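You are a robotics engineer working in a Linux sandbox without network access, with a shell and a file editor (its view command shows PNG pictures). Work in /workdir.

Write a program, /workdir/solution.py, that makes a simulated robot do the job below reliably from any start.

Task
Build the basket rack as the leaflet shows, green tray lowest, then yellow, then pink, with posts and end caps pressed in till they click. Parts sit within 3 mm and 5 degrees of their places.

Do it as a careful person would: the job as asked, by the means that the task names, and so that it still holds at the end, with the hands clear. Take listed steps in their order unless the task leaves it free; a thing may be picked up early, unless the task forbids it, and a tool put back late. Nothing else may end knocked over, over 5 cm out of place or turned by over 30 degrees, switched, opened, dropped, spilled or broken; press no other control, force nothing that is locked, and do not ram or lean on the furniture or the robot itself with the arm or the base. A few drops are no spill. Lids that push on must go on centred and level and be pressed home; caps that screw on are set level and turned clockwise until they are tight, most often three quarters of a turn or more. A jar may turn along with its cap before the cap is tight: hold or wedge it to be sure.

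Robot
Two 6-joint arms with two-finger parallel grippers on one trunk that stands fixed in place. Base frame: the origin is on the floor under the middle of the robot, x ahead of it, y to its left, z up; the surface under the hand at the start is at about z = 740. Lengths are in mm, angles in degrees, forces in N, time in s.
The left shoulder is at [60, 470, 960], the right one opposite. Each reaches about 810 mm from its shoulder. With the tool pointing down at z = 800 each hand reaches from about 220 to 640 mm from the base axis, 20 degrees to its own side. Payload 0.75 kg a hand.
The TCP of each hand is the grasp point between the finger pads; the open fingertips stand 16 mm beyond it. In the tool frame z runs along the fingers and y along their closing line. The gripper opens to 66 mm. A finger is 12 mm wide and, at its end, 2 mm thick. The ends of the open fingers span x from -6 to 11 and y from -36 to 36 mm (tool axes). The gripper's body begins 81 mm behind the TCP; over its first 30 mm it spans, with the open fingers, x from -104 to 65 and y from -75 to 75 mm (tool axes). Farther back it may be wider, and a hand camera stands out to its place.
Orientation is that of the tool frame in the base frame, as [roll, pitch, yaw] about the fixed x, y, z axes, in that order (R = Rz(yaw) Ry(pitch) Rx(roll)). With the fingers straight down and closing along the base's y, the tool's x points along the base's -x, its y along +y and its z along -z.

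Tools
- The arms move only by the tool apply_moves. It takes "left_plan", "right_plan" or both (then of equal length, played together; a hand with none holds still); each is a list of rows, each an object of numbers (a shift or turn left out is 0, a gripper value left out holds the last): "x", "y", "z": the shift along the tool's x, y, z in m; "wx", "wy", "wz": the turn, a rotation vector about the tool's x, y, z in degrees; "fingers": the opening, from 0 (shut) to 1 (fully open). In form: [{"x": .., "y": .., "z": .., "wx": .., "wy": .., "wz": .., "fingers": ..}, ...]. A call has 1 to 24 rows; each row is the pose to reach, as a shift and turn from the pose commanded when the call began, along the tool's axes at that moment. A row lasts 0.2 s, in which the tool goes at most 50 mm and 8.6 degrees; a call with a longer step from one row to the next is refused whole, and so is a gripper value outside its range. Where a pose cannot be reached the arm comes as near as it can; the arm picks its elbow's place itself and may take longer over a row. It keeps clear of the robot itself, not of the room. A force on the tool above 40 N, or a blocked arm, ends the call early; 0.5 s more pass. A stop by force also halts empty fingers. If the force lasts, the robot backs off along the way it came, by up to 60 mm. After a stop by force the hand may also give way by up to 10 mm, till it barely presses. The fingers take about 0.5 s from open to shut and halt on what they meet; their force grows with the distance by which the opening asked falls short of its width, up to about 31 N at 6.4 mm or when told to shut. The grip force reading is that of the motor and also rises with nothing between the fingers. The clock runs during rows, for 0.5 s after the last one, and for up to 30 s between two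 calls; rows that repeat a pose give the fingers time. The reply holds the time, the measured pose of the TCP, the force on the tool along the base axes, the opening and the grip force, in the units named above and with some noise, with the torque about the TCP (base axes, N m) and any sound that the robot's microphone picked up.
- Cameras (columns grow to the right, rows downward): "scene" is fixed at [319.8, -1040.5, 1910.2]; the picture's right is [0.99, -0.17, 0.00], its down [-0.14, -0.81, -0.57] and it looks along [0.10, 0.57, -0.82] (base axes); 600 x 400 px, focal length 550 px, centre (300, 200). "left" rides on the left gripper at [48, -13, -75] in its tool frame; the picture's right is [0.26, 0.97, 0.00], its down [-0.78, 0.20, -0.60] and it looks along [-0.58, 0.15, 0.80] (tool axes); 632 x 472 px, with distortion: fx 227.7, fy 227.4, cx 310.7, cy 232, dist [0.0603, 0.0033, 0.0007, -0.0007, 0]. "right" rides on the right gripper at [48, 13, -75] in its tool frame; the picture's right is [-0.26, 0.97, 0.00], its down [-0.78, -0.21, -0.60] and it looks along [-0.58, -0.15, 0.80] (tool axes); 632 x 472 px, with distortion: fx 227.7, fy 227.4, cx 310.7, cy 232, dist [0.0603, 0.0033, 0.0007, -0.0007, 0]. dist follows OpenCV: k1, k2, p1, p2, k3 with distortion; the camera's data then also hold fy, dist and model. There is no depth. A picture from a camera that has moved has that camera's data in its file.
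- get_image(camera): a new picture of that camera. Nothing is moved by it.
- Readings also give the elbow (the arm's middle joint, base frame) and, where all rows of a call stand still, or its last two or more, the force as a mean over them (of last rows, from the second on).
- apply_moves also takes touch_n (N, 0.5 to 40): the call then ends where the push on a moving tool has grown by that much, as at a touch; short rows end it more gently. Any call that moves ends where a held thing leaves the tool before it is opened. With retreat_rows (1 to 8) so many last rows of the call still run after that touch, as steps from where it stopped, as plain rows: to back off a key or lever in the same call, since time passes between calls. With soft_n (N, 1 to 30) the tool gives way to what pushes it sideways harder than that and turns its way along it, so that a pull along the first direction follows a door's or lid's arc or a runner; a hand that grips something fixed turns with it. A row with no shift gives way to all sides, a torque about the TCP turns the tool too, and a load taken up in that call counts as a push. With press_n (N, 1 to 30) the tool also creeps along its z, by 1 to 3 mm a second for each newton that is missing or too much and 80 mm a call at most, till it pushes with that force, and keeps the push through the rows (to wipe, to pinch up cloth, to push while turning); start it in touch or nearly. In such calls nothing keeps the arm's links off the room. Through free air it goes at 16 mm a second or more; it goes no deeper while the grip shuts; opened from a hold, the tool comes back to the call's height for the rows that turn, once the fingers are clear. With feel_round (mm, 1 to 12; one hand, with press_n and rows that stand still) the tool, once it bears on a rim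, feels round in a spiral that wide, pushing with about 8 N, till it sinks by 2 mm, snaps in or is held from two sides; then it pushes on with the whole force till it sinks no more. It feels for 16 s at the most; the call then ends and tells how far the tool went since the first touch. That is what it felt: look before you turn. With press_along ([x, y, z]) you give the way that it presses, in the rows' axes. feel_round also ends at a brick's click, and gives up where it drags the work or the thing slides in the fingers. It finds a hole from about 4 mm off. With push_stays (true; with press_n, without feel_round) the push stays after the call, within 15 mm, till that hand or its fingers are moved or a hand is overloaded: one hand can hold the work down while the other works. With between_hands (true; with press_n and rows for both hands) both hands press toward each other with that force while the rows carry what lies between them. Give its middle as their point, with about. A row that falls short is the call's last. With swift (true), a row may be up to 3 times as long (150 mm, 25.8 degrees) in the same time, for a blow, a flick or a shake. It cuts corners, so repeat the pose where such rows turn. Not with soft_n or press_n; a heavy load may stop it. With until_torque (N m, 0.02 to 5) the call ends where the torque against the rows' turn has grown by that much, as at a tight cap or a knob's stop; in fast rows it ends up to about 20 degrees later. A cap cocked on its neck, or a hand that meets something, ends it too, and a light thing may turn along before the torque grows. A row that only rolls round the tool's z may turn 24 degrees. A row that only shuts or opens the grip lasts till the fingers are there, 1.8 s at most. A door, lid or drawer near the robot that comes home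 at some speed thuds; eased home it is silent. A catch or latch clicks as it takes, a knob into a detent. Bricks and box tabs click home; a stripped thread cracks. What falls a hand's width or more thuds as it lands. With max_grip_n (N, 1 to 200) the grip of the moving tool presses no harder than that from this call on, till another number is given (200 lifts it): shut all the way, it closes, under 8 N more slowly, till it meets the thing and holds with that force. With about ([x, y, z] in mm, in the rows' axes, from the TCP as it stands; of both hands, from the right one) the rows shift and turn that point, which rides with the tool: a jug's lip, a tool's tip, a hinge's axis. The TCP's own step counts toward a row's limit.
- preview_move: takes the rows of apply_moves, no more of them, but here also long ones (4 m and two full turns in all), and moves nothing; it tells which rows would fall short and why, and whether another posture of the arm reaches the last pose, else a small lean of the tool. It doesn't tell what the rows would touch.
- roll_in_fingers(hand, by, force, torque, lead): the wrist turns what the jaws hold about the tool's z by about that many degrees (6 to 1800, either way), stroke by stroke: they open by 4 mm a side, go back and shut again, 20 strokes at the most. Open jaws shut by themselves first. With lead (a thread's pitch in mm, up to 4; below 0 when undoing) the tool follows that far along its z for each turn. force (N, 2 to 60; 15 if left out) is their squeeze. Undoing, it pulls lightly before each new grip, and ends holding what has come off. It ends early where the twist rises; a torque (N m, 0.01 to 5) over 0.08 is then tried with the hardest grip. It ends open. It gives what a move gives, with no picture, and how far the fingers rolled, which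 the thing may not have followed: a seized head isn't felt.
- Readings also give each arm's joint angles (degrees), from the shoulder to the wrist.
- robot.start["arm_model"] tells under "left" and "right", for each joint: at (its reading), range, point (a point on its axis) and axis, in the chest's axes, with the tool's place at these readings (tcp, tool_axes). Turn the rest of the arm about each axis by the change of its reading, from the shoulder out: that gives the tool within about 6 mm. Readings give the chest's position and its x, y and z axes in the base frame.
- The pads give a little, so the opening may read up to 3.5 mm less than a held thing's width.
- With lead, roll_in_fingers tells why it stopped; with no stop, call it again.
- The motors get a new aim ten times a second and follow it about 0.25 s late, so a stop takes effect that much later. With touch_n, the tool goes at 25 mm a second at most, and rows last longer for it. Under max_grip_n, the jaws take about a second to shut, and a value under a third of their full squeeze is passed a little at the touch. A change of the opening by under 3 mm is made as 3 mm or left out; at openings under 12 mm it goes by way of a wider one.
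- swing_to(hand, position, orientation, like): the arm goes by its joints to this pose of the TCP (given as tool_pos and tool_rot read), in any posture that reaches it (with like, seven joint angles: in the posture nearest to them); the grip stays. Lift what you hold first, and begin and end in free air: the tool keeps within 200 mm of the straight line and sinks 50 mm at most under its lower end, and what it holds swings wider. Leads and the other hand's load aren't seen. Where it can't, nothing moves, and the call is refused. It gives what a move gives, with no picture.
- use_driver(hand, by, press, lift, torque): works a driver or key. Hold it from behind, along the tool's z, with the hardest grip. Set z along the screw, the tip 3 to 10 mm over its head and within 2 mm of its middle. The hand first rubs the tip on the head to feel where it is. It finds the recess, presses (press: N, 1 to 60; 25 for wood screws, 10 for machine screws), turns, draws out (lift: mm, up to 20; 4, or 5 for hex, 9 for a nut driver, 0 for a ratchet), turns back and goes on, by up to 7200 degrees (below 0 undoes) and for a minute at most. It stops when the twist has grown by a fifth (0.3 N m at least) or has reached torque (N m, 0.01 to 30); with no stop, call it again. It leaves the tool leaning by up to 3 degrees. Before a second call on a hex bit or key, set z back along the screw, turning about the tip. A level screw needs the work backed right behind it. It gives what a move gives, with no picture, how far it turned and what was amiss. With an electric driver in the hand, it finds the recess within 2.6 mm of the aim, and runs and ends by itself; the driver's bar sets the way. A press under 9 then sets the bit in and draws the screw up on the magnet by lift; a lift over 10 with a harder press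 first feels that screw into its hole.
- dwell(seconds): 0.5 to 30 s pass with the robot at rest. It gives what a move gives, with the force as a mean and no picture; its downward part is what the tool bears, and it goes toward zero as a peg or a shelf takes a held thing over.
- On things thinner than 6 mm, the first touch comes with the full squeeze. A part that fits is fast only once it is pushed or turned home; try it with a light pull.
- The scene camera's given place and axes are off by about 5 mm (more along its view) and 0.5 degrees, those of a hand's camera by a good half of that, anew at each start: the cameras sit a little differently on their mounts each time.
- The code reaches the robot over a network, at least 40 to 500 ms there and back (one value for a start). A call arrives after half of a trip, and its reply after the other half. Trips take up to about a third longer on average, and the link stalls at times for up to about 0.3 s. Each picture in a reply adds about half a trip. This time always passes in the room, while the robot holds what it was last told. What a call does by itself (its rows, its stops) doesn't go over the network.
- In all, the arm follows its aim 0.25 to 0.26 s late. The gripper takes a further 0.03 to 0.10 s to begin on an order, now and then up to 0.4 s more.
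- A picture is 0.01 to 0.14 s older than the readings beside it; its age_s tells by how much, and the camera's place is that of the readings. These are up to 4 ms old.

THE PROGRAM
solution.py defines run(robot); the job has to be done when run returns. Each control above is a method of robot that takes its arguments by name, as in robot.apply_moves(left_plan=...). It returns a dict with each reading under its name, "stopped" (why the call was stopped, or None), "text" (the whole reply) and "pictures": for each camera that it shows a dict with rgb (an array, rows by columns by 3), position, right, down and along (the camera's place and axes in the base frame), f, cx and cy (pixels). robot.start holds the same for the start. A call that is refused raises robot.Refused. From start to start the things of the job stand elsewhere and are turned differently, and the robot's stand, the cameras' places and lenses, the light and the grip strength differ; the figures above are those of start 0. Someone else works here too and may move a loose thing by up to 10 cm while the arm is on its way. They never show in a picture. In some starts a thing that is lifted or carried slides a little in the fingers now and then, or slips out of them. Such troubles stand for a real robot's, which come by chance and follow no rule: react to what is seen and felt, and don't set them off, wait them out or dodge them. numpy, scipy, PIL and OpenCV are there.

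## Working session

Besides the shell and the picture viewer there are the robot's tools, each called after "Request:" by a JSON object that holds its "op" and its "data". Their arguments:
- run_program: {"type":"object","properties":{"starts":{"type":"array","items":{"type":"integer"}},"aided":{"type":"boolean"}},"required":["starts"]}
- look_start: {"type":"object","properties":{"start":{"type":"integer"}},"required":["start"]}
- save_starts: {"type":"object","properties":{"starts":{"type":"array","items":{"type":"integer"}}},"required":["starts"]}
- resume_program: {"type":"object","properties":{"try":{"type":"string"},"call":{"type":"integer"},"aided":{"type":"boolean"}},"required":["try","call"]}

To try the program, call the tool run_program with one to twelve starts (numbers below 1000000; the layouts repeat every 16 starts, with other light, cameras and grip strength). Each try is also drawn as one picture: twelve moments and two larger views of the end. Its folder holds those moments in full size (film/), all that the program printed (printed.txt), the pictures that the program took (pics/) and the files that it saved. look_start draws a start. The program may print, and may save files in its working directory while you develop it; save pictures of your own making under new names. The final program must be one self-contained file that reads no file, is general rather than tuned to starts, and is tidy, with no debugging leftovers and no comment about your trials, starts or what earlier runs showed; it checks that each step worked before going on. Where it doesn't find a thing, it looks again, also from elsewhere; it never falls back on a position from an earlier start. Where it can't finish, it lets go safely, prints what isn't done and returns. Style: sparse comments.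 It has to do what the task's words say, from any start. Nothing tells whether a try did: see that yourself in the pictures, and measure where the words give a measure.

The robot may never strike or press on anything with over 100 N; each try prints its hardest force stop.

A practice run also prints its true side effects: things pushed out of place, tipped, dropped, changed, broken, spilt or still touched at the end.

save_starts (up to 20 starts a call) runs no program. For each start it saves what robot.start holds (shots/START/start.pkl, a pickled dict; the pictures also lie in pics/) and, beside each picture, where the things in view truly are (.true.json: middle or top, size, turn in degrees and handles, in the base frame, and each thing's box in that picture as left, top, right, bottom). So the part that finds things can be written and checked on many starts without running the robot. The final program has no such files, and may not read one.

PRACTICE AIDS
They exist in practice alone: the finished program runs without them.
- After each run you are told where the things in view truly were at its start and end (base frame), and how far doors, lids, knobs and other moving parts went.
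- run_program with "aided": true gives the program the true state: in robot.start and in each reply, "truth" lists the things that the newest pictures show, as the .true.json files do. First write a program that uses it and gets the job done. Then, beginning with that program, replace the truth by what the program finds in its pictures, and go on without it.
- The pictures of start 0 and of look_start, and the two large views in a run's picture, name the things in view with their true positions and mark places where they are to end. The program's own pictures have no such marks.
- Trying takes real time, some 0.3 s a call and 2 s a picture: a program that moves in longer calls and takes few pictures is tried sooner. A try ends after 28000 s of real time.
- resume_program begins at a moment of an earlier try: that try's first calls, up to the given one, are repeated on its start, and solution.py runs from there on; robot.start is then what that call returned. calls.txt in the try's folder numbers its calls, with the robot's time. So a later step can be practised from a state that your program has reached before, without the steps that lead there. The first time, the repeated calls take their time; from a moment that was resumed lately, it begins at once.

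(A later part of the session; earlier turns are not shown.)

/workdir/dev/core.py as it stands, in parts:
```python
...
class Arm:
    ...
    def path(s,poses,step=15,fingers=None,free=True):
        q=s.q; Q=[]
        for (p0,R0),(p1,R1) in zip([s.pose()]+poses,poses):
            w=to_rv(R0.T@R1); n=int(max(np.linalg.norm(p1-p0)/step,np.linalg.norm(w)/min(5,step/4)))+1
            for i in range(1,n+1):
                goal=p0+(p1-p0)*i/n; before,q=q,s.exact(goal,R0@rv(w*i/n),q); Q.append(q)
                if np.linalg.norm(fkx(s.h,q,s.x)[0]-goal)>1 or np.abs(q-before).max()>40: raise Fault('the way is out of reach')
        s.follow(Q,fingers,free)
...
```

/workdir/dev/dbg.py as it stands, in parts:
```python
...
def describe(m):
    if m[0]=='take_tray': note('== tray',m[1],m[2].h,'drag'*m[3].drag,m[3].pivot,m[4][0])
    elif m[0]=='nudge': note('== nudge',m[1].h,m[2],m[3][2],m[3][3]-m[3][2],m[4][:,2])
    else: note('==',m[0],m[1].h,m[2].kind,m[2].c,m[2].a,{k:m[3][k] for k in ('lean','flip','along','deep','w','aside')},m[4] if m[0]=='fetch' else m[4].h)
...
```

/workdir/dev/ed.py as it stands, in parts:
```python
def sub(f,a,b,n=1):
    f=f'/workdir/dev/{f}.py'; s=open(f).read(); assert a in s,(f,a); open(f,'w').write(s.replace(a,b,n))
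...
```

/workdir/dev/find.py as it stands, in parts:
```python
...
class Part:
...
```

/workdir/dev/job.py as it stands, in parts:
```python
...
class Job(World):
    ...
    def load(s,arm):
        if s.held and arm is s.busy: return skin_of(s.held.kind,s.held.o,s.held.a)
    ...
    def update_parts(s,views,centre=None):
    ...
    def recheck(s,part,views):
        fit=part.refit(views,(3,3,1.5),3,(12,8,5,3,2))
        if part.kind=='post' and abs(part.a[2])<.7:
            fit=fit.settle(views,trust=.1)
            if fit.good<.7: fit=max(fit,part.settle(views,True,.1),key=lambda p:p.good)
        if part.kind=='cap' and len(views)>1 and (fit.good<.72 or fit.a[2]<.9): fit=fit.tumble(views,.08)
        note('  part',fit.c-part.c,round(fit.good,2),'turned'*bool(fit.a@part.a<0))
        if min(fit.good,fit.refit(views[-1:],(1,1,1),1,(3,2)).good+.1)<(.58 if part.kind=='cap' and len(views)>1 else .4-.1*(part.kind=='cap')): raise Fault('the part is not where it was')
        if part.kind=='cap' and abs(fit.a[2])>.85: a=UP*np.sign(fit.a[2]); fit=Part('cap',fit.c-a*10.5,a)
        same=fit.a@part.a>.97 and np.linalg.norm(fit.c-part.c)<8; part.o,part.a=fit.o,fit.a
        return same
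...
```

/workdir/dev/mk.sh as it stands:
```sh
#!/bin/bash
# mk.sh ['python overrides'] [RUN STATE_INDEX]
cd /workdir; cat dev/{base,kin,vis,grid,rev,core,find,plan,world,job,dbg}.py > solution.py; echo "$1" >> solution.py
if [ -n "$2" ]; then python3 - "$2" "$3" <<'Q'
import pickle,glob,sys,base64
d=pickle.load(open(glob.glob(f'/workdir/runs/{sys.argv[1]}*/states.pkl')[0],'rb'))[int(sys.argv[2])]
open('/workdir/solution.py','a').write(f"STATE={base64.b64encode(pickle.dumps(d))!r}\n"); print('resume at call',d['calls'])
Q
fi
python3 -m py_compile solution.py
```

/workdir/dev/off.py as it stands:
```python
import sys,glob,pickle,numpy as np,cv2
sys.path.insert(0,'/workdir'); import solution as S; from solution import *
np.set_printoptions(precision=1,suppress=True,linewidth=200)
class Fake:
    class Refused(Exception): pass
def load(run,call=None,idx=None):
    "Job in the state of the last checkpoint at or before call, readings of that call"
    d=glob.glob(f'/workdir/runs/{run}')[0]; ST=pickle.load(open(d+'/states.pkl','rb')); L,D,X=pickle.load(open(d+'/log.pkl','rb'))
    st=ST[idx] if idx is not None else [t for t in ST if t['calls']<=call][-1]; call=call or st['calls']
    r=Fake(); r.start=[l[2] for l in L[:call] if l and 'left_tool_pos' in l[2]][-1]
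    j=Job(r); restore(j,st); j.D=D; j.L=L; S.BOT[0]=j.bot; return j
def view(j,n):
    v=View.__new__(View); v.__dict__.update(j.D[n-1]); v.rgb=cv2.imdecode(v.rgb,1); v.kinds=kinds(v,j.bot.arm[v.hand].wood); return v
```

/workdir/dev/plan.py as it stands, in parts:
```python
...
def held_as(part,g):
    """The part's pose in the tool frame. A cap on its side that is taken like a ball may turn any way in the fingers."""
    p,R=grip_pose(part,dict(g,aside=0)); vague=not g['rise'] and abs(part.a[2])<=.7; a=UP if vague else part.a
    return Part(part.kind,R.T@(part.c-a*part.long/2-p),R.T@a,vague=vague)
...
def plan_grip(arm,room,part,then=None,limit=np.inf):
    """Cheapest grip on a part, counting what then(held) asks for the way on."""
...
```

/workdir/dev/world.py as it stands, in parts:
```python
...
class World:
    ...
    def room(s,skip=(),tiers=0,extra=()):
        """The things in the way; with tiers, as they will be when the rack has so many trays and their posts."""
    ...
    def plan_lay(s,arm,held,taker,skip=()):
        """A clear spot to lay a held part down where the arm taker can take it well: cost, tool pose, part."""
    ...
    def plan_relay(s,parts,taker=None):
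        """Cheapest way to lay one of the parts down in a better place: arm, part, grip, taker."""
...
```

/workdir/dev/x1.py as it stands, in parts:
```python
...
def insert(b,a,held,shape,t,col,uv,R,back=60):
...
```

```bash
cd /workdir && cat dev/grid.py dev/rev.py dev/find.py dev/sum.sh dev/t5.sh
```

```text
from scipy.spatial import cKDTree
from scipy.optimize import least_squares
from scipy import ndimage as ndi
PITCH=np.array([13.9,13.23]); GRID_Z=9.0
CHAN={'green':np.array([-.4,1,0]),'yellow':np.array([.8,.2,-.2]),'pink':np.array([.7,-1,1.3])}
def cell_kind(i,j):
    a,b=np.abs(i),np.abs(j+.5)
    k=np.where((a<=8)&(b<5)&~((a==0)&(b<1))&(a+b<12),2,0)
    return np.where((k==2)&(a+b>11),1,k)
def cell_xyz(ij): return np.column_stack([ij[:,0]*PITCH[0],(ij[:,1]+.5)*PITCH[1],np.full(len(ij),GRID_Z)])
def grid_blobs(v,colour,p,R,k=2.0,half=(170,120)):
    U,V=np.meshgrid(np.arange(-half[0],half[0],1/k),np.arange(-half[1],half[1],1/k))
    c=(np.stack([U,V,0*U+GRID_Z],-1)@R.T+p-v.p)@v.R
    px=v.pix(c).astype(np.float32)
    ch=v.rgb.astype(np.float32)@CHAN[colour].astype(np.float32)
    a=cv2.remap(ch,px[...,0],px[...,1],cv2.INTER_CUBIC,borderValue=0); a[c[...,2]<10]=0
    a=cv2.GaussianBlur(a,(0,0),.5*k)
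    n=int(11*k)|1
    top=cv2.morphologyEx(a,cv2.MORPH_CLOSE,np.ones((n,n),np.uint8))
    d=(top-a)/np.maximum(top,25)
    peak=cv2.dilate(d,np.ones((n,n),np.uint8))
    m=(d>.5*peak)&(peak>.2)&(top>25)
    cnt,lab,st,cen=cv2.connectedComponentsWithStats(m.astype(np.uint8),connectivity=4)
    w=np.clip(d/np.maximum(peak,.01)-.35,0,.4); lab2=cv2.dilate(lab.astype(np.float32),np.ones((3,3),np.uint8)).astype(int)
    W=np.bincount(lab2.ravel(),w.ravel(),cnt)+1e-9
    u=np.bincount(lab2.ravel(),(w*U).ravel(),cnt)/W; vv=np.bincount(lab2.ravel(),(w*V).ravel(),cnt)/W
    ar=st[:,4]/k/k; ok=(ar>14)&(ar<90)&(st[:,2]<12.5*k)&(st[:,3]<12.5*k)&(st[:,4]>.5*st[:,2]*st[:,3]); ok[0]=False
    uv=np.column_stack([u,vv])[ok]
    rays=(np.column_stack([uv,np.full(len(uv),GRID_Z)])@R.T+p-v.p)@v.R
    return uv,rays/rays[:,2:],ar[ok],(a,top,d,m)
def lattice(uv):
    tree=cKDTree(uv); pr=tree.query_pairs(18,output_type='ndarray'); d=uv[pr[:,1]]-uv[pr[:,0]]
    d=d[np.hypot(*d.T)>10]
    if len(d)<12: return None
    ang=np.angle(np.exp(4j*np.arctan2(d[:,1],d[:,0])).sum())/4; L=np.median(np.hypot(*d.T))
    B=np.array([[np.cos(ang),np.sin(ang)],[-np.sin(ang),np.cos(ang)]])*L
    best={}; seen=set()
    for s in range(len(uv)):
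        if s in seen: continue
        cells={(0,0):s}; used={s}; todo=[((0,0),B)]
        while todo:
            c,b=todo.pop(0)
            for ax,sg in ((0,1),(0,-1),(1,1),(1,-1)):
                nc=(c[0]+sg*(ax==0),c[1]+sg*(ax==1))
                if nc in cells: continue
                e,t=tree.query(uv[cells[c]]+sg*b[ax])
                if e<2.6 and t not in used:
                    nb=b.copy(); nb[ax]=.6*b[ax]+.4*sg*(uv[t]-uv[cells[c]]); cells[nc]=t; used.add(t); todo.append((nc,nb))
        seen|=used
        if len(cells)>len(best): best=cells
    if len(best)<12: return None
    return np.array(list(best.keys())),np.array(list(best.values()))
def fit_pose(v,X,rays,p,R,level=None):
    Rc,pc=v.R.T@R,v.R.T@(p-v.p)
    for _ in range(8):
        Y=X@Rc.T; c=Y+pc; z=c[:,2:]; e=(rays[:,:2]-c[:,:2]/z)
        Jp=np.zeros((len(X),2,3)); Jp[:,0,0]=Jp[:,1,1]=1/z[:,0]; Jp[:,:,2]=-c[:,:2]/z**2
        J=np.concatenate([Jp,np.cross(Y[:,None,:],Jp)],2)
        r=np.hypot(*e.T)*z[:,0]; w=z[:,0]/np.sqrt(1+(r/max(.3,2*np.median(r)))**4)
        A,b=(J*w[:,None,None]).reshape(-1,6),(e*w[:,None]).ravel()
        if level is not None:
            A=np.vstack([A,np.r_[v.R[2],0,0,0],np.c_[np.zeros((2,3)),200*v.R[:2]]])
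            b=np.r_[b,level-v.p[2]-v.R[2]@pc,200*np.cross(v.R@Rc[:,2],UP)[:2]]
        x=np.linalg.lstsq(A,b,rcond=None)[0]
        pc=pc+x[:3]; Rc=Rot.from_rotvec(x[3:]).as_matrix()@Rc
    return v.R@pc+v.p,v.R@Rc,r
HULL=np.array([[[-141,-89,17],[141,89,27]],[[-128,-79,6],[128,79,27]],[[88,-89,-1],[141,89,45]],[[-141,-89,-1],[-88,89,45]]],float)
FLANGE=np.array([[u,s*84,26] for s in (-1,1) for u in range(-80,81,8)]+[[s*135,w,44] for s in (-1,1) for w in range(-64,65,8)],float)
def outline_misses(v,colour,p,R,shifts):
    own=v.kinds[...,KINDS.index(colour)]>128; bare=(v.kinds[...,KINDS.index('wood')]>128)&(unhidden(v)>0)
    px=np.argwhere(own[2::4,2::4])[:,::-1]*4+2
    if len(px)==0: return np.zeros(len(shifts))
    d=v.rays(px)@v.R.T@R; d[np.abs(d)<1e-9]=1e-9; out=[]
    o=R.T@(v.p-p); far=(26-o[2])/d[:,2]; area=np.clip(far,0,400)**2*16/v.K[0,0]**2; close=(np.abs(o+d*far[:,None])[:,:2]<[215,160]).all(1)
    for s in shifts:
        o=R.T@(v.p-p)+s; t=(HULL[:,:,None]-o)/d
        hit=(t.max(1).min(2)>np.maximum(t.min(1).max(2),0)).any(0)
        c=(FLANGE-o)@R.T@v.R; u=np.round(v.pix(c)).astype(int); u=u[(c[:,2]>15)&(u>=0).all(1)&(u<[v.w,v.h]).all(1)]
        out.append(area[~hit&close].sum()/60+.5*(bare&~own)[u[:,1],u[:,0]].sum())
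    return np.array(out)
def find_grid(v,colour,p,R,sure=40,pivot=(0,0,0),level=None):
    c0=p+R@pivot
    uv,rays,ar,_=grid_blobs(v,colour,p,R)
    lat=lattice(uv) if len(uv)>=12 else None
    if lat is None: return None
    ij,idx=lat; ij=ij+np.round(np.mean(uv[idx]/PITCH-[0,.5]-ij,0)).astype(int)
    p,R,r=fit_pose(v,cell_xyz(ij),rays[idx],p,R)
    uv,rays,ar,(a,top,d,m)=grid_blobs(v,colour,p,R)
    ij=np.round(uv/PITCH-[0,.5]).astype(int); ok=np.hypot(*(uv-cell_xyz(ij)[:,:2]).T)<1.5
    ij,rays,ar=ij[ok],rays[ok],ar[ok]
    if len(ij)<12: return None
    I,J=[g.ravel() for g in np.meshgrid(np.arange(-11,12),np.arange(-8,8))]
    c=np.round((cell_xyz(np.column_stack([I,J]))[:,:2]+[170,120])*2).astype(int)
    u=np.round(v.proj(cell_xyz(np.column_stack([I,J]))@R.T+p)).astype(int).clip(0,[v.w-1,v.h-1])
    solid=(d[c[:,1],c[:,0]]<.1)&(a[c[:,1],c[:,0]]>.55*np.median(top[m]))&(v.kinds[u[:,1],u[:,0],KINDS.index(colour)]>128)&(unhidden(v)[u[:,1],u[:,0]]>0)
    D=np.array([(i,j) for i in range(-5,6) for j in range(-5,6)]); S=np.column_stack([D*PITCH,0*D[:,0]])
    cost=np.array([3.*(cell_kind(*(ij+e).T)==0).sum()+(cell_kind(I[solid]+e[0],J[solid]+e[1])==2).sum()*.5 for e in D])
    cost+=((p+(pivot-S)@R.T-c0)**2).sum(1)/sure**2
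    few=np.argsort(cost)[:12]
    cost=cost[few]+outline_misses(v,colour,p,R,S[few])
    best=few[cost.argmin()]; ij=ij+D[best]; p=p-R@S[best]
    ok=(cell_kind(*ij.T)==2)
    if ok.sum()<12: return None
    p,R,r=fit_pose(v,cell_xyz(ij[ok]),rays[ok],p,R,level)
    return dict(p=p,R=R,n=int(ok.sum()),res=float(np.median(r)),margin=float(np.diff(np.sort(cost)[:2])[0]),cost=cost.min())

POST=([(7.25,0),(7.25,10.45),(85.1,10.45),(85.1,0)],[(0,0),(0,7),(1.7,8.2),(7.25,8.2),(7.25,0)])
CAP=([(7.25,0),(7.25,11),(15,11),(18,9.5),(20.2,6),(21,0)],POST[1])
def basis(a):
    e=unit(np.cross(a,[0,0,1.] if abs(a[2])<.9 else [1.,0,0])); return e,np.cross(a,e)
def contour(profile,o,a,eye,step=1.5):
    d=eye-o; zc=d@a; e1=d-zc*a; rho=max(np.linalg.norm(e1),1e-6); e1=e1/rho; e2=np.cross(a,e1)
    P=np.array(profile,float); D=np.diff(P,axis=0); nr,nz=D[:,0],-D[:,1]
    phi=np.arccos(np.clip((nr*P[:-1,1]+nz*(P[:-1,0]-zc))/(np.maximum(nr,1e-9)*rho),-1,1))
    S=[]
    for k in range(len(D)):
        if 0<phi[k]<np.pi:
            n=int(np.ceil(np.hypot(*D[k])/step)); t=(np.arange(n)+.5)/n
            S+=[(*(P[k]+u*D[k]),phi[k],*D[k],0) for u in t]
        if k+1<len(D):
            w=phi[k+1]-phi[k]; n=int(np.ceil(abs(w)*P[k+1,1]/step*1.5))
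            S+=[(*P[k+1],phi[k]+w*(i+.5)/n,0,0,1) for i in range(n)]
    S=np.array(S); S=np.vstack([S,S*[1,1,-1,1,1,1]]); c,s=np.cos(S[:,2:3]),np.sin(S[:,2:3]); r=c*e1+s*e2
    X=o+S[:,:1]*a+S[:,1:2]*r; T=S[:,3:4]*a+S[:,4:5]*r+S[:,5:6]*(c*e2-s*e1)
    m=np.cross(X-eye,T); m/=np.linalg.norm(m,axis=1)[:,None]
    return X,m*np.sign(((X-X.mean(0))*m).sum(1))[:,None]
def outline(shape,o,a,eye,step=1.5):
    C=[contour(p,o,a,eye,step) for p in shape]
    if len(C)==1: return C[0]
    keep=[((C[i][0]-eye)@C[1-i][1].T).max(1)>.25 for i in (0,1)]
    return np.vstack([c[0][k] for c,k in zip(C,keep)]),np.vstack([c[1][k] for c,k in zip(C,keep)])
TINT=np.array([[.58,.58,.58],[1.4,-1.4,0],[.8,.8,-1.6]],np.float32)
def strips(v,u,n,reach):
    if not hasattr(v,'tint'): v.tint=cv2.GaussianBlur(v.rgb.astype(np.float32),(0,0),.5)@TINT.T
    t=np.arange(-reach-1,reach+1.01,.5); side=n[:,::-1]*[1,-1]; S=0
    for k in (-1,0,1):
        g=((u+k*side)[:,None]+t[:,None]*n[:,None]).astype(np.float32)
        S=S+cv2.remap(v.tint,g[...,0],g[...,1],cv2.INTER_CUBIC,borderMode=cv2.BORDER_REPLICATE)/3
    return t[1:-1],np.linalg.norm(S[:,2:]-S[:,:-2],axis=2),S
def edges(v,pc,Rc,X,m,reach):
    u=v.pix((X-pc)@Rc); n=v.pix((X+.1*m-pc)@Rc)-u; k=np.linalg.norm(n,axis=1)*10; n/=k[:,None]/10
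    t,g,S=strips(v,u,n,reach); mid=g[:,1:-1]
    sc=np.where((mid>=g[:,:-2])&(mid>g[:,2:]),np.minimum(mid,40)**.7,0)*np.exp(-.5*(t[1:-1]/(.8*reach))**2)
    j=sc.argmax(1)+1; i=np.arange(len(j)); l,c,r=g[i,j-1],g[i,j],g[i,j+1]
    d=t[j]+.25*np.clip((l-r)/np.minimum(l-2*c+r,-1e-6),-1,1)
    ok=(sc.max(1)>0)&(u>3).all(1)&(u<[v.w-4,v.h-4]).all(1)&(((X-pc)@Rc[:,2])>15)
    return d,np.where(ok,np.clip((c-3)/12,0,1),0),k,u,n
def fit_round(shape,o,a,cams,sig=(3,3,3),tilt=5,pivot=0,reach=(8,5,3,2,2),keep=None,bias=.1,show=None):
    c0=o+pivot*a; a0=a; B=np.array(basis(a0)); x=np.zeros(6); W=np.zeros((6,6))
    W[:3,:3]=np.diag(1/np.array(sig,float)**2) if np.ndim(sig)==1 else np.linalg.inv(sig)
    W[3:5,3:5]=np.eye(2)/np.radians(tilt)**2 if np.ndim(tilt)==0 else B@np.linalg.inv(tilt)@B.T; W[5,5]=1/bias**2
    for R in reach:
        c=c0+x[:3]; a=Rot.from_rotvec(x[3:5]@B).apply(a0); J=[]; E=[]; G=[]; T=[]
        for v,pc,Rc in cams:
            X,m=outline(shape,c-pivot*a,a,pc)
            d,w,k,u,n=edges(v,pc,Rc,X,m,R)
            if keep is not None: s=keep(v,u,X); X,m,d,w,k,u,n=[t[s] for t in (X,m,d,w,k,u,n)]
            J.append(np.column_stack([np.column_stack([m,np.cross(X-c,m)@B.T])*k[:,None],np.ones(len(k))])); E.append(d-x[5]); G.append(w); T.append(abs(m@a)>.35)
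            if show is not None and R==reach[-1]: show[id(v)]=(u,n,d,w)
        J,E,G=np.vstack(J),np.concatenate(E),np.concatenate(G); dx=np.zeros(6)
        for s in np.geomspace(R/2,max(.35,R/8),5):
            r=E-J@dx; w=G/(1+(r/s)**2)**2; H=J.T@(J*w[:,None])+W
            dx=np.linalg.solve(H,J.T@(w*E)-W@x)
        x+=dx
    a=Rot.from_rotvec(x[3:5]@B).apply(a0); r=E-J@dx; hit=G*(np.abs(r)<.8); T=np.concatenate(T)
    return dict(o=c0+x[:3]-pivot*a,a=a,bias=x[5],good=hit.sum()/(len(r)+1),ends=hit[T].sum()/(T.sum()+1),n=len(r))

FINGER=np.array([[x,y,z] for z,x0,x1,t in ((18.5,-3,9,3),(0,-8,12,11),(-20,-16,19,19),(-40,-23,24,24),(-55,-29,28,27),(-68,-29,28,27)) for x in (x0,x1) for y in (-1,t)],float)
MAPX,MAPY=np.meshgrid(np.arange(200,1000,2.),np.arange(-880,560,2.),indexing='ij')
def ramp(x,a,b): return np.clip((x-a)/(b-a),0,1)
def unhidden(v):
    if not hasattr(v,'open'):
        m=np.ones((v.h,v.w),np.uint8); p,R=v.tool
        for s in (1,-1):
            u=v.proj(((FINGER+[0,v.width/2,0])*[1,s,1])@R.T+p).clip(-3000,3000)
            cv2.fillConvexPoly(m,cv2.convexHull(u.astype(np.int32)),0)
        v.open=m
    return v.open
def mask_out(v,P):
    P=P[(P-v.p)@v.R[:,2]>10]
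    if len(P)<3: return
    hull=cv2.convexHull(v.proj(P).clip(-3000,3000).round().astype(np.int32))
    cv2.fillConvexPoly(unhidden(v),hull,0); cv2.polylines(unhidden(v),[hull],True,0,4)
def tones(rgb):
    L=np.log(rgb.astype(np.float32)+4); return np.stack([L[...,0]-L[...,1],L[...,1]-L[...,2],L[...,1]],-1)
def wood_tone(views):
    T=np.vstack([tones(v.rgb[::4,::4])[unhidden(v)[::4,::4]>0] for v in views]); t=np.array([.24,.36,4.8])
    for r in (.16,.1,.06): t=np.median(T[(np.hypot(*(T[:,:2]-t[:2]).T)<r)&(T[:,2]>4.2)],0)
    return t.astype(np.float32)
KINDS=('green','yellow','pink','white','pale','tan','wood')
def kinds(v,wood):
    a,b,l=np.moveaxis(tones(cv2.GaussianBlur(v.rgb,(0,0),.7))-wood,-1,0); lit=ramp(l,-1.1,-.8); gold=b-.7*a; mild=ramp(a,-.42,-.34)*lit
    pale=ramp(a,-.07,-.13)*ramp(b,.04,-.03)*mild
    K=[ramp(a,-.35,-.48)*lit,ramp(a,-.02,-.08)*ramp(gold,.16,.22)*mild,ramp(a,-.08,0)*ramp(b,-.15,-.25)*lit,
       pale*ramp(b,-.04,-.12)*ramp(l,-.05,.25),pale,ramp(gold,.02,.08)*ramp(gold,.28,.2)*ramp(a,-.22,-.17)*ramp(l,-.1,.15),ramp(a,-.13,-.07)*ramp(abs(b),.18,.12)*lit]
    return (np.stack(K,-1)*255).astype(np.uint8)
def top_map(views,z,names,X=MAPX,Y=MAPY,behind_trays=False):
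    S=0; W=0; P=np.stack([X,Y,0*X+z],-1).astype(np.float32); ch=[KINDS.index(n) for n in names]
    for v in views:
        d=P-v.p.astype(np.float32); c=d@v.R.astype(np.float32); u=v.pix(c).astype(np.float32); r=np.linalg.norm(d,axis=2)
        shown=unhidden(v)*(v.kinds[...,:3].max(2)<128) if behind_trays else unhidden(v)
        w=cv2.remap(shown,u[...,0],u[...,1],cv2.INTER_NEAREST)*(c[...,2]>30)*ramp(-d[...,2]/r,.4,.8)*(200/r)**2
        S=S+cv2.remap(np.ascontiguousarray(v.kinds[...,ch]),u[...,0],u[...,1],cv2.INTER_LINEAR).reshape(*X.shape,-1)*w[...,None]/255; W=W+w
    return np.moveaxis(S/(W[...,None]+.02),-1,0).astype(np.float32),W

def box(a,b,du=0): return lambda u,v:(abs(u-du)<=a)&(abs(v)<=b)
def disc(r): return lambda u,v:np.hypot(u,v)<=r
def match(M,inner,outer,size,angles=(0,),against=1,step=2):
    """How well a shape fits at each cell of a map, and at which turn."""
    X,Y=np.meshgrid(*[np.arange(-(size//step),size//step+1)*step]*2,indexing='ij'); S=[]
    for t in np.radians(angles):
        u,v=X*np.cos(t)+Y*np.sin(t),Y*np.cos(t)-X*np.sin(t); i=inner(u,v); o=outer(u,v)&~i
        S.append(cv2.filter2D(M,-1,(i/i.sum()-against*o/o.sum()).astype(np.float32),borderType=cv2.BORDER_CONSTANT))
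    return np.max(S,0),np.asarray(angles)[np.argmax(S,0)]
def peak(S,A,X,Y):
    k=np.unravel_index(S.argmax(),S.shape); return S[k],np.array([X[k],Y[k],A[k]],float)
def local(t,X,Y):
    c,s=np.cos(np.radians(t[2])),np.sin(np.radians(t[2])); return (X-t[0])*c+(Y-t[1])*s,(Y-t[1])*c-(X-t[0])*s
def rough_tray(views,colour,z=TABLE):
    X,Y=MAPX[::2,::2],MAPY[::2,::2]; M=top_map(views,z+18,[colour],X,Y)[0][0]
    return peak(*match(M,box(138,86),box(156,104),190,np.arange(0,180,4),.7,4),X,Y)
def furniture(views):
    """The table's near, right and left edges, the leaflet's foot and the two holders."""
    (wood,white),W=top_map(views,TABLE+2,['wood','white']); x,y=MAPX[:,0],MAPY[0]
    step=lambda f:np.convolve(f,np.r_[np.ones(10),-np.ones(10)],'same')[10:-10]
    near=x[10:][step(wood[x<450][:,abs(y+150)<400].mean(1)).argmax()]; s=step(wood[(x>near+10)&(x<near+150)].mean(0)); y=y[10:-10]
    edges=near,y[y<-500][s[y<-500].argmax()],y[y>200][s[y>200].argmin()]
    white=white*(MAPX>near+200)
    score,leaflet=peak(*match(white[::2,::2],box(6,210,6),box(14,222,-2),226,np.arange(-40,41,2),1,4),MAPX[::2,::2],MAPY[::2,::2])
    tan=top_map(views,TABLE+24,['tan'])[0][0]*(MAPX>near)*(MAPY>edges[1])*(MAPY<edges[2]); holders=[]
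    bar=lambda u,v:box(100,17)(u,v)&(np.hypot(u%55-27.5,v)>12)
    S,A=match(tan,bar,box(110,27),116,np.arange(80,101,1))
    for _ in range(2):
        s,t=peak(S,A,MAPX,MAPY); holders.append(t); S[box(215,60)(*local(t,MAPX,MAPY))]=0
    return edges,leaflet if score>.4 else None,holders
def seen_in(views,c,n=5):
    out=[]
    for v in views:
        d=(c-v.p)@v.R; u=np.round(v.pix(d)).astype(int)
        if d[2]>30 and (u>12).all() and (u<[v.w-12,v.h-12]).all() and unhidden(v)[u[1],u[0]]: out.append((np.linalg.norm(d)**2/(v.p[2]-c[2]+1e-6),len(out),v))
    return [v for d,_,v in sorted(out) if d>0][:n]
def in_sight(floor=0):
    def keep(v,u,X):
        u=np.round(u).astype(int).clip(0,[v.w-1,v.h-1]); return (unhidden(v)[u[:,1],u[:,0]]>0)&(X[:,2]>floor)&((u>3)&(u<[v.w-4,v.h-4])).all(1)
    return keep
class Part:
    def __init__(s,kind,o,a,good=1,vague=False):
        s.kind,s.o,s.a,s.good,s.vague=kind,np.array(o,float),unit(a),good,vague; s.shape,s.long=(POST,85.1) if kind=='post' else (CAP,21.)
    @property
    def c(s): return s.o+s.a*s.long/2
    def __repr__(s): return f'{s.kind}{s.c.round().astype(int)}{s.a.round(2).tolist()}:{s.good:.2f}'
    def refit(s,views,sig=(3,3,1),tilt=3,reach=(6,4,3,2),floor=0):
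        V=seen_in(views,s.c+s.a*s.long*.3*(s.a[2]>.7))
        if not V: return Part(s.kind,s.o,s.a,0)
        if s.kind=='post' and s.a[2]>.7: floor=s.o[2]+28
        f=fit_round(s.shape,s.o,s.a,[(v,v.p,v.R) for v in V],sig,tilt,s.long/2,reach,in_sight(floor))
        return Part(s.kind,f['o'],f['a'],f['good'])
    def settle(s,views,wide=False,trust=0):
        """The best fit of a lying post, either way round, from starts along and beside it."""
        starts=[s.a*d+np.cross(s.a,UP)*e for d in ((0,7,-7,14,-14) if wide else (0,7,-7)) for e in ((0,9,-9) if wide else (0,))]
        return max((Part(s.kind,p.o+d,p.a).refit(views,(3,3,1.5),3+3*wide) for p in (s,s.turned()) for d in starts),key=lambda p:p.good+trust*(p.a@s.a>0))
    def tumble(s,views,trust=0):
        """The best fit of a cap among all the ways in which it can rest."""
        away=unit((s.c-views[-1].p)*[1,1,0]); axes=[UP,-UP]+[Rz(az)@Ry(-22*(az%30>0))[:,0] for az in range(0,360,15)]
        rough=[Part('cap',s.c+away*d-a*10.5,a).refit(views,(3,3,1.5),8,(6,4,3)) for a in axes for d in (0,4,-4)]
        fits=[p.refit(views,(1,1,1),8,(3,2,2)) for p in sorted(rough,key=lambda p:-p.good)[:12]]
        return max([s]+fits,key=lambda p:p.good+trust*(p.a@s.a>.9)+.03*(p is s))
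    def turned(s): return Part(s.kind,s.o+s.a*s.long,-s.a,s.good)
    def covers(s,X,Y,r):
        t=np.clip((X-s.c[0])*s.a[0]+(Y-s.c[1])*s.a[1],-s.long/2+6,s.long/2-6); return np.hypot(X-s.c[0]-t*s.a[0],Y-s.c[1]-t*s.a[1])<r
def best_fit(starts,views,enough=.75):
    """The best of the fits from these starts; the first is taken if it is good enough."""
    first=starts[0].refit(views,(3,3,1.5),3)
    if first.good>enough: return first
    return max([first]+[p.refit(views,(4,4,4),10).refit(views,(2,2,2),5,(3,2)) for p in starts[1:]],key=lambda p:p.good-.05*(p is not first))
def find_parts(views,free,upright,z,tumbled):
    """Posts and caps on a floor at height z; if tumbled, also in the poses that a fall leaves them in."""
    i,j=np.nonzero(free); part=np.s_[max(0,i.min()-30):i.max()+30,max(0,j.min()-30):j.max()+30]; X,Y,free,upright=(M[part] for M in (MAPX,MAPY,free,upright)); parts=[]
    pale=top_map(views,z+87,['pale'],X,Y)[0][0]; low=top_map(views,z+60,['pale'],X,Y)[0][0]
    S,A=match(pale,disc(9),lambda u,v:(np.hypot(u,v)>13)&disc(19)(u,v),20,against=.7); S*=free*upright*ramp(cv2.blur(low,(5,5)),.15,.4)
    while S.max()>.55:
        s,t=peak(S,A,X,Y); S[np.hypot(X-t[0],Y-t[1])<18]=0; p=Part('post',[t[0],t[1],z+3],UP).refit(views,(3,3,2),1)
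        if s+p.good>1.25 and p.good>.45: parts.append(p)
    if tumbled:
        for v in views:
            for p in parts: mask_out(v,outline(p.shape,p.o,p.a,v.p)[0])
    white=top_map(views,z+11,['white'],X,Y,tumbled and z==TABLE)[0][0]
    S,A=match(white,box(41,8),lambda u,v:box(50,17)(u,v)&~box(44,12)(u,v),54,np.arange(0,180,5),.6); S*=free
    while S.max()>.5-.15*tumbled:
        s,t=peak(S,A,X,Y); S[np.hypot(X-t[0],Y-t[1])<12]=0
        if white[box(41,8)(*local(t,X,Y))].mean()<.7-.2*tumbled: continue
        axes=[Rz(t[2])@Ry(slope)[:,0] for slope in (0,14,-14,28,-28)[:5 if tumbled else 1]]
        p=best_fit([Part('post',np.r_[t[:2],z+10.5+40*abs(a[2])]-42.5*a,a) for a in axes],views)
        p=p.settle(views)
        if p.good>.3+.1*tumbled: parts.append(p); white[p.covers(X,Y,13)]=0; S[p.covers(X,Y,17)]=0
    S,A=match(white,disc(9),lambda u,v:(np.hypot(u,v)>14)&disc(20)(u,v),20); S*=free
    while S.max()>.5:
        s,t=peak(S,A,X,Y); S[np.hypot(X-t[0],Y-t[1])<18]=0
        p=Part('cap',[t[0],t[1],z],UP).refit(views,(3,3,1.5),3)
        if tumbled: p=p.tumble(views,.05)
        if s+p.good>1.1 and p.good>.5*tumbled: parts.append(p)
    return parts
#!/bin/bash
# sum.sh RUN : short digest of notes
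for d in /workdir/runs/$1*; do echo "# $(basename $d)"; grep -E "==|FAULT|END|TEXT|stands|touch|poor" $d/notes.txt | grep -v "heard: snap" | sed -E "s/\{'lean': ([0-9]+), 'flip': ([0-9]), 'along': ([0-9.]+).*\}/L\1 f\2 a\3/; s/\.[0-9]+//g" | cut -c1-${2:-90}; done
export OMP_NUM_THREADS=1 OPENBLAS_NUM_THREADS=1; cd /workdir; (timeout 560 python3 dev/t5.py 0 1 2 3 4 5 6 7 > /tmp/a.txt 2>&1 &  timeout 560 python3 dev/t5.py 8 9 10 11 12 13 14 15 > /tmp/b.txt 2>&1; wait); cat /tmp/a.txt /tmp/b.txt | cut -c1-260
```

```bash
cd /workdir && cat > /tmp/a.py <<'E'
import sys,time; sys.path.insert(0,'dev')
from c1 import *
S.VERB=1
j=load('029_start0',612); print([(p.kind,p.c.round(),p.a.round(1)) for p in j.loose])
P=[p for p in j.loose if p.a[2]<-.5]
for p in P:
    for arm in j.arms:
        print(arm.h,plan_grip(arm,j.room([p]),p)[0])
        c,g=plan_grip(arm,j.room([p]),p)
        if g: h=held_as(p,g); print(h.o,h.a,h.vague,j.plan_lay(arm,h,arm,[p])[0])
E
python3 /tmp/a.py
```

```text
[('cap', array([ 649., -465.,  751.]), array([ 0.2, -0.3, -0.9])), ('cap', array([450., 159., 751.]), array([-0., -0.,  1.]))]
right 0.0
[-2.3  3.7  5.7] [ 0.7 -0.4  0.6] False inf
left inf
```

```bash
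cd /workdir && cat dev/ed.py && python3 - <<'E'
import sys; sys.path.insert(0,'dev')
from ed import *
sub('dev/find.py',"""        return max([s]+fits,key=lambda p:p.good+trust*(p.a@s.a>.9)+.03*(p is s))
""","""        return max([s]+fits,key=lambda p:p.good+trust*(p.a@s.a>.9)+.03*(p is s)).level()
    def level(s):
        a=UP*np.sign(s.a[2])
        return Part('cap',s.c-a*s.long/2,a,s.good) if s.kind=='cap' and abs(s.a[2])>.85 else s
""")
sub('dev/job.py',"""        if part.kind=='cap' and abs(fit.a[2])>.85: a=UP*np.sign(fit.a[2]); fit=Part('cap',fit.c-a*10.5,a)
        same=""","""        fit=fit.level(); same=""")
E
dev/mk.sh 'MAXF=10'; cat > /tmp/a.py <<'E'
import sys,time; sys.path.insert(0,'dev')
from c1 import *
S.VERB=1
j=load('029_start0',612); j.loose=[p.level() for p in j.loose]
m=j.plan_relay([p for p in j.loose if p.a[2]<0]); print(m and describe(('relay',*m)))
j=load('029_start12',100)
for ns in ((29,30,31),(32,33,34)):
    j.update_parts([view(j,n) for n in ns],np.array([560,90.])); print(j.loose[0])
E
python3 /tmp/a.py
```

```text
def sub(f,a,b,n=1):
    f=f'/workdir/dev/{f}.py'; s=open(f).read(); assert a in s,(f,a); open(f,'w').write(s.replace(a,b,n))
def cut(f,a,z,b):
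    "replace from a up to (not including) z"
    f=f'/workdir/dev/{f}.py'; s=open(f).read(); i=s.index(a); j=s.index(z,i+1) if z else len(s); open(f,'w').write(s[:i]+b+s[j:])Traceback (most recent call last):
  File "<stdin>", line 3, in <module>
  File "/workdir/dev/ed.py", line 2, in sub
    f=f'/workdir/dev/{f}.py'; s=open(f).read(); assert a in s,(f,a); open(f,'w').write(s.replace(a,b,n))
                                ~~~~^^^
FileNotFoundError: [Errno 2] No such file or directory: '/workdir/dev/dev/find.py.py'
Traceback (most recent call last):
  File "/tmp/a.py", line 4, in <module>
    j=load('029_start0',612); j.loose=[p.level() for p in j.loose]
                                       ^^^^^^^
AttributeError: 'Part' object has no attribute 'level'
```

```bash
cd /workdir && python3 - <<'E'
import sys; sys.path.insert(0,'dev')
from ed import *
sub('find',"""        return max([s]+fits,key=lambda p:p.good+trust*(p.a@s.a>.9)+.03*(p is s))
""","""        return max([s]+fits,key=lambda p:p.good+trust*(p.a@s.a>.9)+.03*(p is s)).level()
    def level(s):
        a=UP*np.sign(s.a[2])
        return Part('cap',s.c-a*s.long/2,a,s.good) if s.kind=='cap' and abs(s.a[2])>.85 else s
""")
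sub('job',"""        if part.kind=='cap' and abs(fit.a[2])>.85: a=UP*np.sign(fit.a[2]); fit=Part('cap',fit.c-a*10.5,a)
        same=""","""        fit=fit.level(); same=""")
E
dev/mk.sh 'MAXF=10'; python3 /tmp/a.py
```

```text
612/0 == relay right cap [648.5 -465.1 750.7] [-0. -0. -1.] {'lean': 55, 'flip': 0, 'along': 5, 'deep': 2, 'w': 34, 'aside': 0} right
None
90/0 socket 2 0.28 0.56
90/0 parts 7 4
post[ 353 -334  786][-0.0, 0.01, 1.0]:1.00
90/0 socket 2 0.27 0.45
90/0 parts 8 4
post[549  87 751][-1.0, 0.07, 0.0]:0.56
```

Request:
{"op": "run_program", "data": {"starts": [12,13,14,15,16]}}

```text
start 12: the program ran to its end; ended at 939 s after 570 calls; force stops 0; side effects: none; picture: runs/030_start12/film.png
truly, at the start (base frame, mm): basket tray middle [541.0, -199.0, 762.0], turned -91.0 degrees; basket tray middle [562.0, 108.0, 762.0], turned -93.0 degrees; basket tray middle [552.0, -554.0, 762.0], turned -82.0 degrees; rack post middle [331.0, 80.0, 751.0], turned -127.0 degrees; rack post middle [310.0, -77.0, 751.0], turned -126.0 degrees; rack post middle [324.0, -123.0, 751.0], turned -102.0 degrees; rack post middle [370.0, -195.0, 750.0], turned -64.0 degrees; rack post middle [353.0, -232.0, 751.0], turned 87.0 degrees; rack post middle [362.0, -333.0, 786.0], turned -90.0 degrees; rack post middle [315.0, -446.0, 751.0], turned 77.0 degrees; rack post middle [362.0, -443.0, 786.0], turned -90.0 degrees; end cap middle [361.0, 189.0, 750.0], turned -122.0 degrees; end cap middle [416.0, 103.0, 750.0], turned -70.0 degrees; end cap middle [392.0, -547.0, 750.0], turned -103.0 degrees; end cap middle [366.0, -638.0, 750.0], turned 97.0 degrees
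truly, at the end (base frame, mm): basket tray middle [544.0, -76.0, 762.0], turned -90.0 degrees; basket tray middle [544.0, -76.0, 872.0], turned -90.0 degrees; basket tray middle [544.0, -75.0, 982.0], turned -90.0 degrees; rack post middle [618.0, -202.0, 820.0], turned -110.0 degrees; rack post middle [617.0, 50.0, 820.0], turned -85.0 degrees; rack post middle [470.0, -202.0, 930.0], turned 51.0 degrees; rack post middle [618.0, -202.0, 930.0], turned -150.0 degrees; rack post middle [470.0, 51.0, 930.0], turned -171.0 degrees; rack post middle [470.0, -202.0, 820.0], turned 94.0 degrees; end cap middle [618.0, 51.0, 1008.0], turned 143.0 degrees; end cap middle [470.0, 51.0, 1008.0], turned -86.0 degrees; end cap middle [618.0, -201.0, 1008.0], turned -143.0 degrees
83/27 FAULT the fingers did not reach the part
104/32 FAULT the fingers did not reach the part
570/137 END seated 12 top 2 faults 2 t 938.8 cpu 54

start 13: the program ran to its end; ended at 818 s after 530 calls; force stops 0; side effects: none; picture: runs/030_start13/film.png
truly, at the start (base frame, mm): basket tray middle [593.0, -139.0, 762.0], turned -90.0 degrees; basket tray middle [620.0, 188.0, 762.0], turned -88.0 degrees; basket tray middle [792.0, -424.0, 762.0], turned 88.0 degrees; rack post middle [454.0, 186.0, 751.0], turned 75.0 degrees; rack post middle [462.0, 67.0, 786.0], turned -90.0 degrees; rack post middle [462.0, 12.0, 786.0], turned -90.0 degrees; rack post middle [449.0, -104.0, 751.0], turned 77.0 degrees; rack post middle [462.0, -178.0, 786.0], turned -90.0 degrees; rack post middle [462.0, -233.0, 786.0], turned -90.0 degrees; rack post middle [425.0, -293.0, 751.0], turned -102.0 degrees; rack post middle [428.0, -491.0, 751.0], turned -93.0 degrees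; end cap middle [389.0, 244.0, 750.0], turned -129.0 degrees; end cap middle [451.0, 209.0, 750.0], turned 21.0 degrees; end cap middle [540.0, -404.0, 750.0], turned -80.0 degrees; end cap middle [480.0, -463.0, 750.0], turned 25.0 degrees
truly, at the end (base frame, mm): basket tray middle [599.0, 2.0, 762.0], turned -89.0 degrees; basket tray middle [599.0, 2.0, 872.0], turned -90.0 degrees; basket tray middle [600.0, 2.0, 982.0], turned 91.0 degrees; rack post middle [672.0, 129.0, 930.0], turned -91.0 degrees; rack post middle [526.0, -125.0, 930.0], turned -10.0 degrees; rack post middle [524.0, 128.0, 930.0], turned -169.0 degrees; rack post middle [674.0, -123.0, 930.0], turned -160.0 degrees; rack post middle [674.0, -124.0, 820.0], turned -121.0 degrees; end cap middle [672.0, 129.0, 1008.0], turned -24.0 degrees; end cap middle [525.0, 128.0, 1008.0], turned 122.0 degrees; end cap middle [527.0, -125.0, 1008.0], turned -154.0 degrees; end cap middle [675.0, -123.0, 1008.0], turned -24.0 degrees
530/126 END seated 12 top 2 faults 0 t 817.5 cpu 48

start 14: the program ran to its end; ended at 867 s after 493 calls; force stops 0; side effects: none; picture: runs/030_start14/film.png
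truly, at the start (base frame, mm): basket tray middle [600.0, -178.0, 762.0], turned -94.0 degrees; basket tray middle [592.0, 196.0, 762.0], turned -94.0 degrees; basket tray middle [669.0, -556.0, 762.0], turned 5.0 degrees; rack post middle [350.0, -41.0, 751.0], turned 90.0 degrees; rack post middle [441.0, 25.0, 782.0], turned -67.0 degrees; rack post middle [412.0, -38.0, 786.0], turned -90.0 degrees; rack post middle [426.0, -141.0, 750.0], turned -85.0 degrees; rack post middle [426.0, -181.0, 750.0], turned 65.0 degrees; rack post middle [412.0, -283.0, 786.0], turned -90.0 degrees; rack post middle [467.0, -280.0, 751.0], turned 96.0 degrees; rack post middle [463.0, -518.0, 751.0], turned 179.0 degrees; end cap middle [367.0, 109.0, 750.0], turned -63.0 degrees; end cap middle [460.0, 160.0, 750.0], turned -95.0 degrees; end cap middle [480.0, -450.0, 750.0], turned -61.0 degrees; end cap middle [353.0, -499.0, 750.0], turned 10.0 degrees
truly, at the end (base frame, mm): basket tray middle [587.0, -15.0, 762.0], turned -89.0 degrees; basket tray middle [587.0, -14.0, 872.0], turned -89.0 degrees; basket tray middle [587.0, -13.0, 982.0], turned -89.0 degrees; rack post middle [658.0, 114.0, 930.0], turned 110.0 degrees; rack post middle [510.0, 111.0, 930.0], turned -89.0 degrees; rack post middle [663.0, -140.0, 820.0], turned 5.0 degrees; rack post middle [516.0, -142.0, 820.0], turned -71.0 degrees; rack post middle [663.0, -139.0, 930.0], turned 170.0 degrees; end cap middle [511.0, 112.0, 1008.0], turned -78.0 degrees; end cap middle [658.0, 114.0, 1008.0], turned -25.0 degrees; end cap middle [515.0, -141.0, 1008.0], turned 14.0 degrees; end cap middle [663.0, -138.0, 1008.0], turned -64.0 degrees
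182/48 FAULT the tray is not where it was
493/121 END seated 12 top 2 faults 1 t 867.1 cpu 42

start 15: the program ran to its end; ended at 796 s after 553 calls; force stops 0; side effects: none; picture: runs/030_start15/film.png
truly, at the start (base frame, mm): basket tray middle [579.0, -172.0, 762.0], turned -86.0 degrees; basket tray middle [594.0, 186.0, 762.0], turned -82.0 degrees; basket tray middle [604.0, -488.0, 762.0], turned -101.0 degrees; rack post middle [457.0, 88.0, 751.0], turned 72.0 degrees; rack post middle [412.0, 17.0, 786.0], turned -90.0 degrees; rack post middle [358.0, -83.0, 751.0], turned -65.0 degrees; rack post middle [412.0, -93.0, 786.0], turned -90.0 degrees; rack post middle [401.0, -151.0, 750.0], turned -57.0 degrees; rack post middle [412.0, -283.0, 786.0], turned -90.0 degrees; rack post middle [412.0, -338.0, 786.0], turned -90.0 degrees; rack post middle [434.0, -440.0, 751.0], turned 171.0 degrees; end cap middle [394.0, 153.0, 750.0], turned -101.0 degrees; end cap middle [453.0, 223.0, 750.0], turned -169.0 degrees; end cap middle [408.0, -485.0, 750.0], turned -103.0 degrees; end cap middle [366.0, -562.0, 750.0], turned 90.0 degrees
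truly, at the end (base frame, mm): basket tray middle [573.0, -8.0, 762.0], turned -87.0 degrees; basket tray middle [573.0, -8.0, 872.0], turned -87.0 degrees; basket tray middle [572.0, -9.0, 982.0], turned -87.0 degrees; rack post middle [492.0, 113.0, 930.0], turned -110.0 degrees; rack post middle [639.0, 122.0, 930.0], turned -92.0 degrees; rack post middle [654.0, -130.0, 820.0], turned 40.0 degrees; rack post middle [506.0, -139.0, 930.0], turned -180.0 degrees; rack post middle [653.0, -130.0, 930.0], turned -155.0 degrees; rack post middle [506.0, -138.0, 820.0], turned -81.0 degrees; end cap middle [492.0, 113.0, 1008.0], turned 17.0 degrees; end cap middle [639.0, 121.0, 1008.0], turned -101.0 degrees; end cap middle [505.0, -139.0, 1008.0], turned 167.0 degrees; end cap middle [653.0, -131.0, 1008.0], turned 45.0 degrees
155/46 FAULT the socket is not where it was
553/137 END seated 12 top 2 faults 1 t 795.5 cpu 43

start 16: the program ran to its end; ended at 864 s after 500 calls; force stops 0; side effects: none; picture: runs/030_start16/film.png
truly, at the start (base frame, mm): basket tray middle [572.0, -160.0, 762.0], turned -90.0 degrees; basket tray middle [585.0, 183.0, 762.0], turned -81.0 degrees; basket tray middle [572.0, -475.0, 762.0], turned -90.0 degrees; rack post middle [361.0, 139.0, 751.0], turned -162.0 degrees; rack post middle [412.0, 17.0, 786.0], turned -90.0 degrees; rack post middle [412.0, -38.0, 786.0], turned -90.0 degrees; rack post middle [457.0, -97.0, 751.0], turned 66.0 degrees; rack post middle [433.0, -171.0, 751.0], turned -63.0 degrees; rack post middle [412.0, -283.0, 786.0], turned -90.0 degrees; rack post middle [412.0, -338.0, 786.0], turned -90.0 degrees; rack post middle [406.0, -545.0, 751.0], turned -138.0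 degrees; end cap middle [406.0, 231.0, 750.0], turned -120.0 degrees; end cap middle [446.0, 160.0, 750.0], turned 107.0 degrees; end cap middle [393.0, -447.0, 750.0], turned -100.0 degrees; end cap middle [342.0, -630.0, 750.0], turned 91.0 degrees
truly, at the end (base frame, mm): basket tray middle [563.0, -43.0, 762.0], turned -90.0 degrees; basket tray middle [563.0, -43.0, 872.0], turned -90.0 degrees; basket tray middle [564.0, -42.0, 982.0], turned -90.0 degrees; rack post middle [490.0, 84.0, 930.0], turned -168.0 degrees; rack post middle [638.0, 83.0, 930.0], turned -99.0 degrees; rack post middle [636.0, -170.0, 820.0], turned -121.0 degrees; rack post middle [489.0, -169.0, 930.0], turned -81.0 degrees; rack post middle [636.0, -169.0, 930.0], turned -45.0 degrees; rack post middle [488.0, -169.0, 820.0], turned -101.0 degrees; rack post middle [489.0, 83.0, 820.0], turned -161.0 degrees; end cap middle [638.0, 84.0, 1008.0], turned -40.0 degrees; end cap middle [491.0, 84.0, 1008.0], turned -148.0 degrees; end cap middle [489.0, -168.0, 1008.0], turned 170.0 degrees; end cap middle [637.0, -169.0, 1008.0], turned -129.0 degrees
500/119 END seated 12 top 2 faults 0 t 864.1 cpu 35
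```

```bash
cd /workdir && cp solution.py dev/good_030.py && dev/sum.sh 030 | grep -E "#|FAULT|poor|stands|touch|TEXT|nudge|relay" && dev/mk.sh 'MAXF=12; DROPT=.6; GRIP_PRESS=8'; which black yapf autopep8 ruff; python3 --version
```

```text
# 030_start12
83/27 FAULT the fingers did not reach the part
104/32 FAULT the fingers did not reach the part
211/53 held poor 0 0
# 030_start13
129/37 == relay right post [425 -296 751.] [0 1. 0.] L112 f0 a30 right
181/50 held poor 0 0
332/85 held poor 0 0
444/112 held poor 0 0
# 030_start14
182/48 FAULT the tray is not where it was
# 030_start15
126/37 == relay left post [456 82 750] [-0 -0 0.] L90 f0 a58 left
155/46 FAULT the socket is not where it was
195/57 held poor 0 0
324/89 held poor 0 0
326/90 held poor 0 0
# 030_start16
54/22 == relay right post [460 -98 751] [-0 -0 0.] L68 f0 a58 right
Python 3.13.15which: no black in (/usr/local/sbin:/usr/local/bin:/usr/sbin:/usr/bin:/sbin:/bin)
which: no yapf in (/usr/local/sbin:/usr/local/bin:/usr/sbin:/usr/bin:/sbin:/bin)
which: no autopep8 in (/usr/local/sbin:/usr/local/bin:/usr/sbin:/usr/bin:/sbin:/bin)
which: no ruff in (/usr/local/sbin:/usr/local/bin:/usr/sbin:/usr/bin:/sbin:/bin)
```

```bash
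cd /workdir && sed -n 8,40p runs/030_start12/notes.txt | cut -c1-170; grep -n -B8 -A12 "FAULT" runs/030_start15/notes.txt | cut -c1-150;  grep -n -B6 -A6 "FAULT" runs/030_start14/notes.txt | cut -c1-150
```

```text
56/22 grid y 108 8 2 2.3
56/22 put [554.5 237.4 739.7] [0. -0.1 89.7]
56/22 == tray green right drag [-132.7 0. 44.2] [530. -70. 740.]
59/23 grid g 113 16 0 0.6
62/24 grid g 98 11 0 0.3
66/24 rim [0.9 -0.9 -0.2] 13.8 [0.8 0. 0.2]
66/24 haul 0.0
71/25 grid g 113 14 1 1.2
71/25 put [532.4 -72.6 739.9] [-0. 0.1 89.7]
71/25 == fetch left post [316.6 -125. 750.7] [0.2 1. 0.] {'lean': 60, 'flip': 0, 'along': 30, 'deep': 6.5, 'w': 26, 'aside': 0} 2
75/26 part [0.2 -0.1 0.5] 0.96
77/27 part [0. -0.2 -0.7] 0.96
83/27 FAULT the fingers did not reach the part
92/30 rescan [316.6 -125. 740.] 3
92/30 tray green [532.3 -72. 740.] [-0. 0.1 89.6]
92/30 socket 1 0.16 0.0
92/30 socket 3 0.69 0.0
92/30 parts 8 4
92/30 == fetch left post [316.6 -125.3 750.7] [0.2 1. 0.] {'lean': 60, 'flip': 0, 'along': 30, 'deep': 6.5, 'w': 26, 'aside': 0} 2
96/31 part [0.1 0.4 -0.1] 0.97
98/32 part [0. -0.6 -0.3] 0.96
104/32 FAULT the fingers did not reach the part
113/35 rescan [316.6 -125.3 740.] 3
113/35 tray green [532.5 -72. 739.9] [-0. 0.1 89.6]
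113/35 socket 1 0.26 0.0
113/35 socket 3 0.68 0.0
113/35 parts 8 4
113/35 == fetch right post [363. -198.2 750.1] [0.9 0.4 0.] {'lean': 68, 'flip': 0, 'along': 70, 'deep': 5.5, 'w': 26, 'aside': 0} 2
115/36 part [-0.7 0.7 0.3] 0.99
117/37 part [0. 0.1 0.5] 0.99
122/37 grip [0.2 0.1 -0.] 20.0 5.9
125/38 held [0.5 -0.2 0.9] 0.3 0.97 0.96
125/38 grid g 85 10 0 0.2
58-144/43 part [0. 0.5 0.3] 0.99
59-146/44 part [-0.2 -0.1 -0.8] 0.98
60-149/44 grip [0.6 -0.1 -0.2] 19.3 17.3
61-151/45 held [0.9 -0.2 0.8] 0.7 0.98 0.98
62-151/45 grid green None
63-155/46 held [0.1 0.1 0.] 0.2 0.9 0.91
64-155/46 grid g 17 4 3 6.3
65-155/46 ring [0.2 0.9 0.1] 0.25 60
66:155/46 FAULT the socket is not where it was
67-158/47 held [-0.1 0. 0.1] 0.3 0.91 0.93
68-160/48 held [-0. -0. -0.] 0.2 0.85 0.84
69-162/49 held [0.1 -0. -0.2] 0.2 0.9 0.84
70-162/49 rescan [570.7 -9.6 784.] 3
71-162/49 tray green [575.2 -9.3 739.7] [-0.1 -0. 94.3]
72-162/49 tray yellow [594.6 281.9 739.9] [0. 0. 89.3]
73-162/49 parts 5 4
74-163/50 held [-0. 0. 0.] 0.0 0.89 0.87
75-163/50 grid g 141 19 0 0.0
76-167/51 held [-0.1 -0.1 0.1] 0.1 0.9 0.88
77-167/51 grid g 112 17 2 0.7
78-167/51 ring [-0.1 0.3 0.2] 0.85 60
75-172/45 TEXT heard: snap
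76-173/45 press 12 [0.8 -0.2 -1.6] [-2.5 -1.6 16.6]
77-176/45 == tray yellow left [134.7 -0. 44.2] [585.2 -11.6 882.3]
78-178/46 grid g 130 33 0 1.8
79-180/47 grid y 83 19 3 0.7
80-182/48 grid y 71 7 85 60.9
81:182/48 FAULT the tray is not where it was
82-191/51 rescan [587.9 288.8 783.5] 3
83-191/51 tray green [584.2 -12. 738.9] [0. -0.1 92.6]
84-191/51 tray yellow [683.2 315.5 740.2] [0.1 -0.1 91.1]
85-191/51 parts 4 4
86-191/51 == tray yellow left [134.7 -0. 44.2] [584.2 -12. 882.3]
87-194/52 grid g 131 39 0 1.3
```

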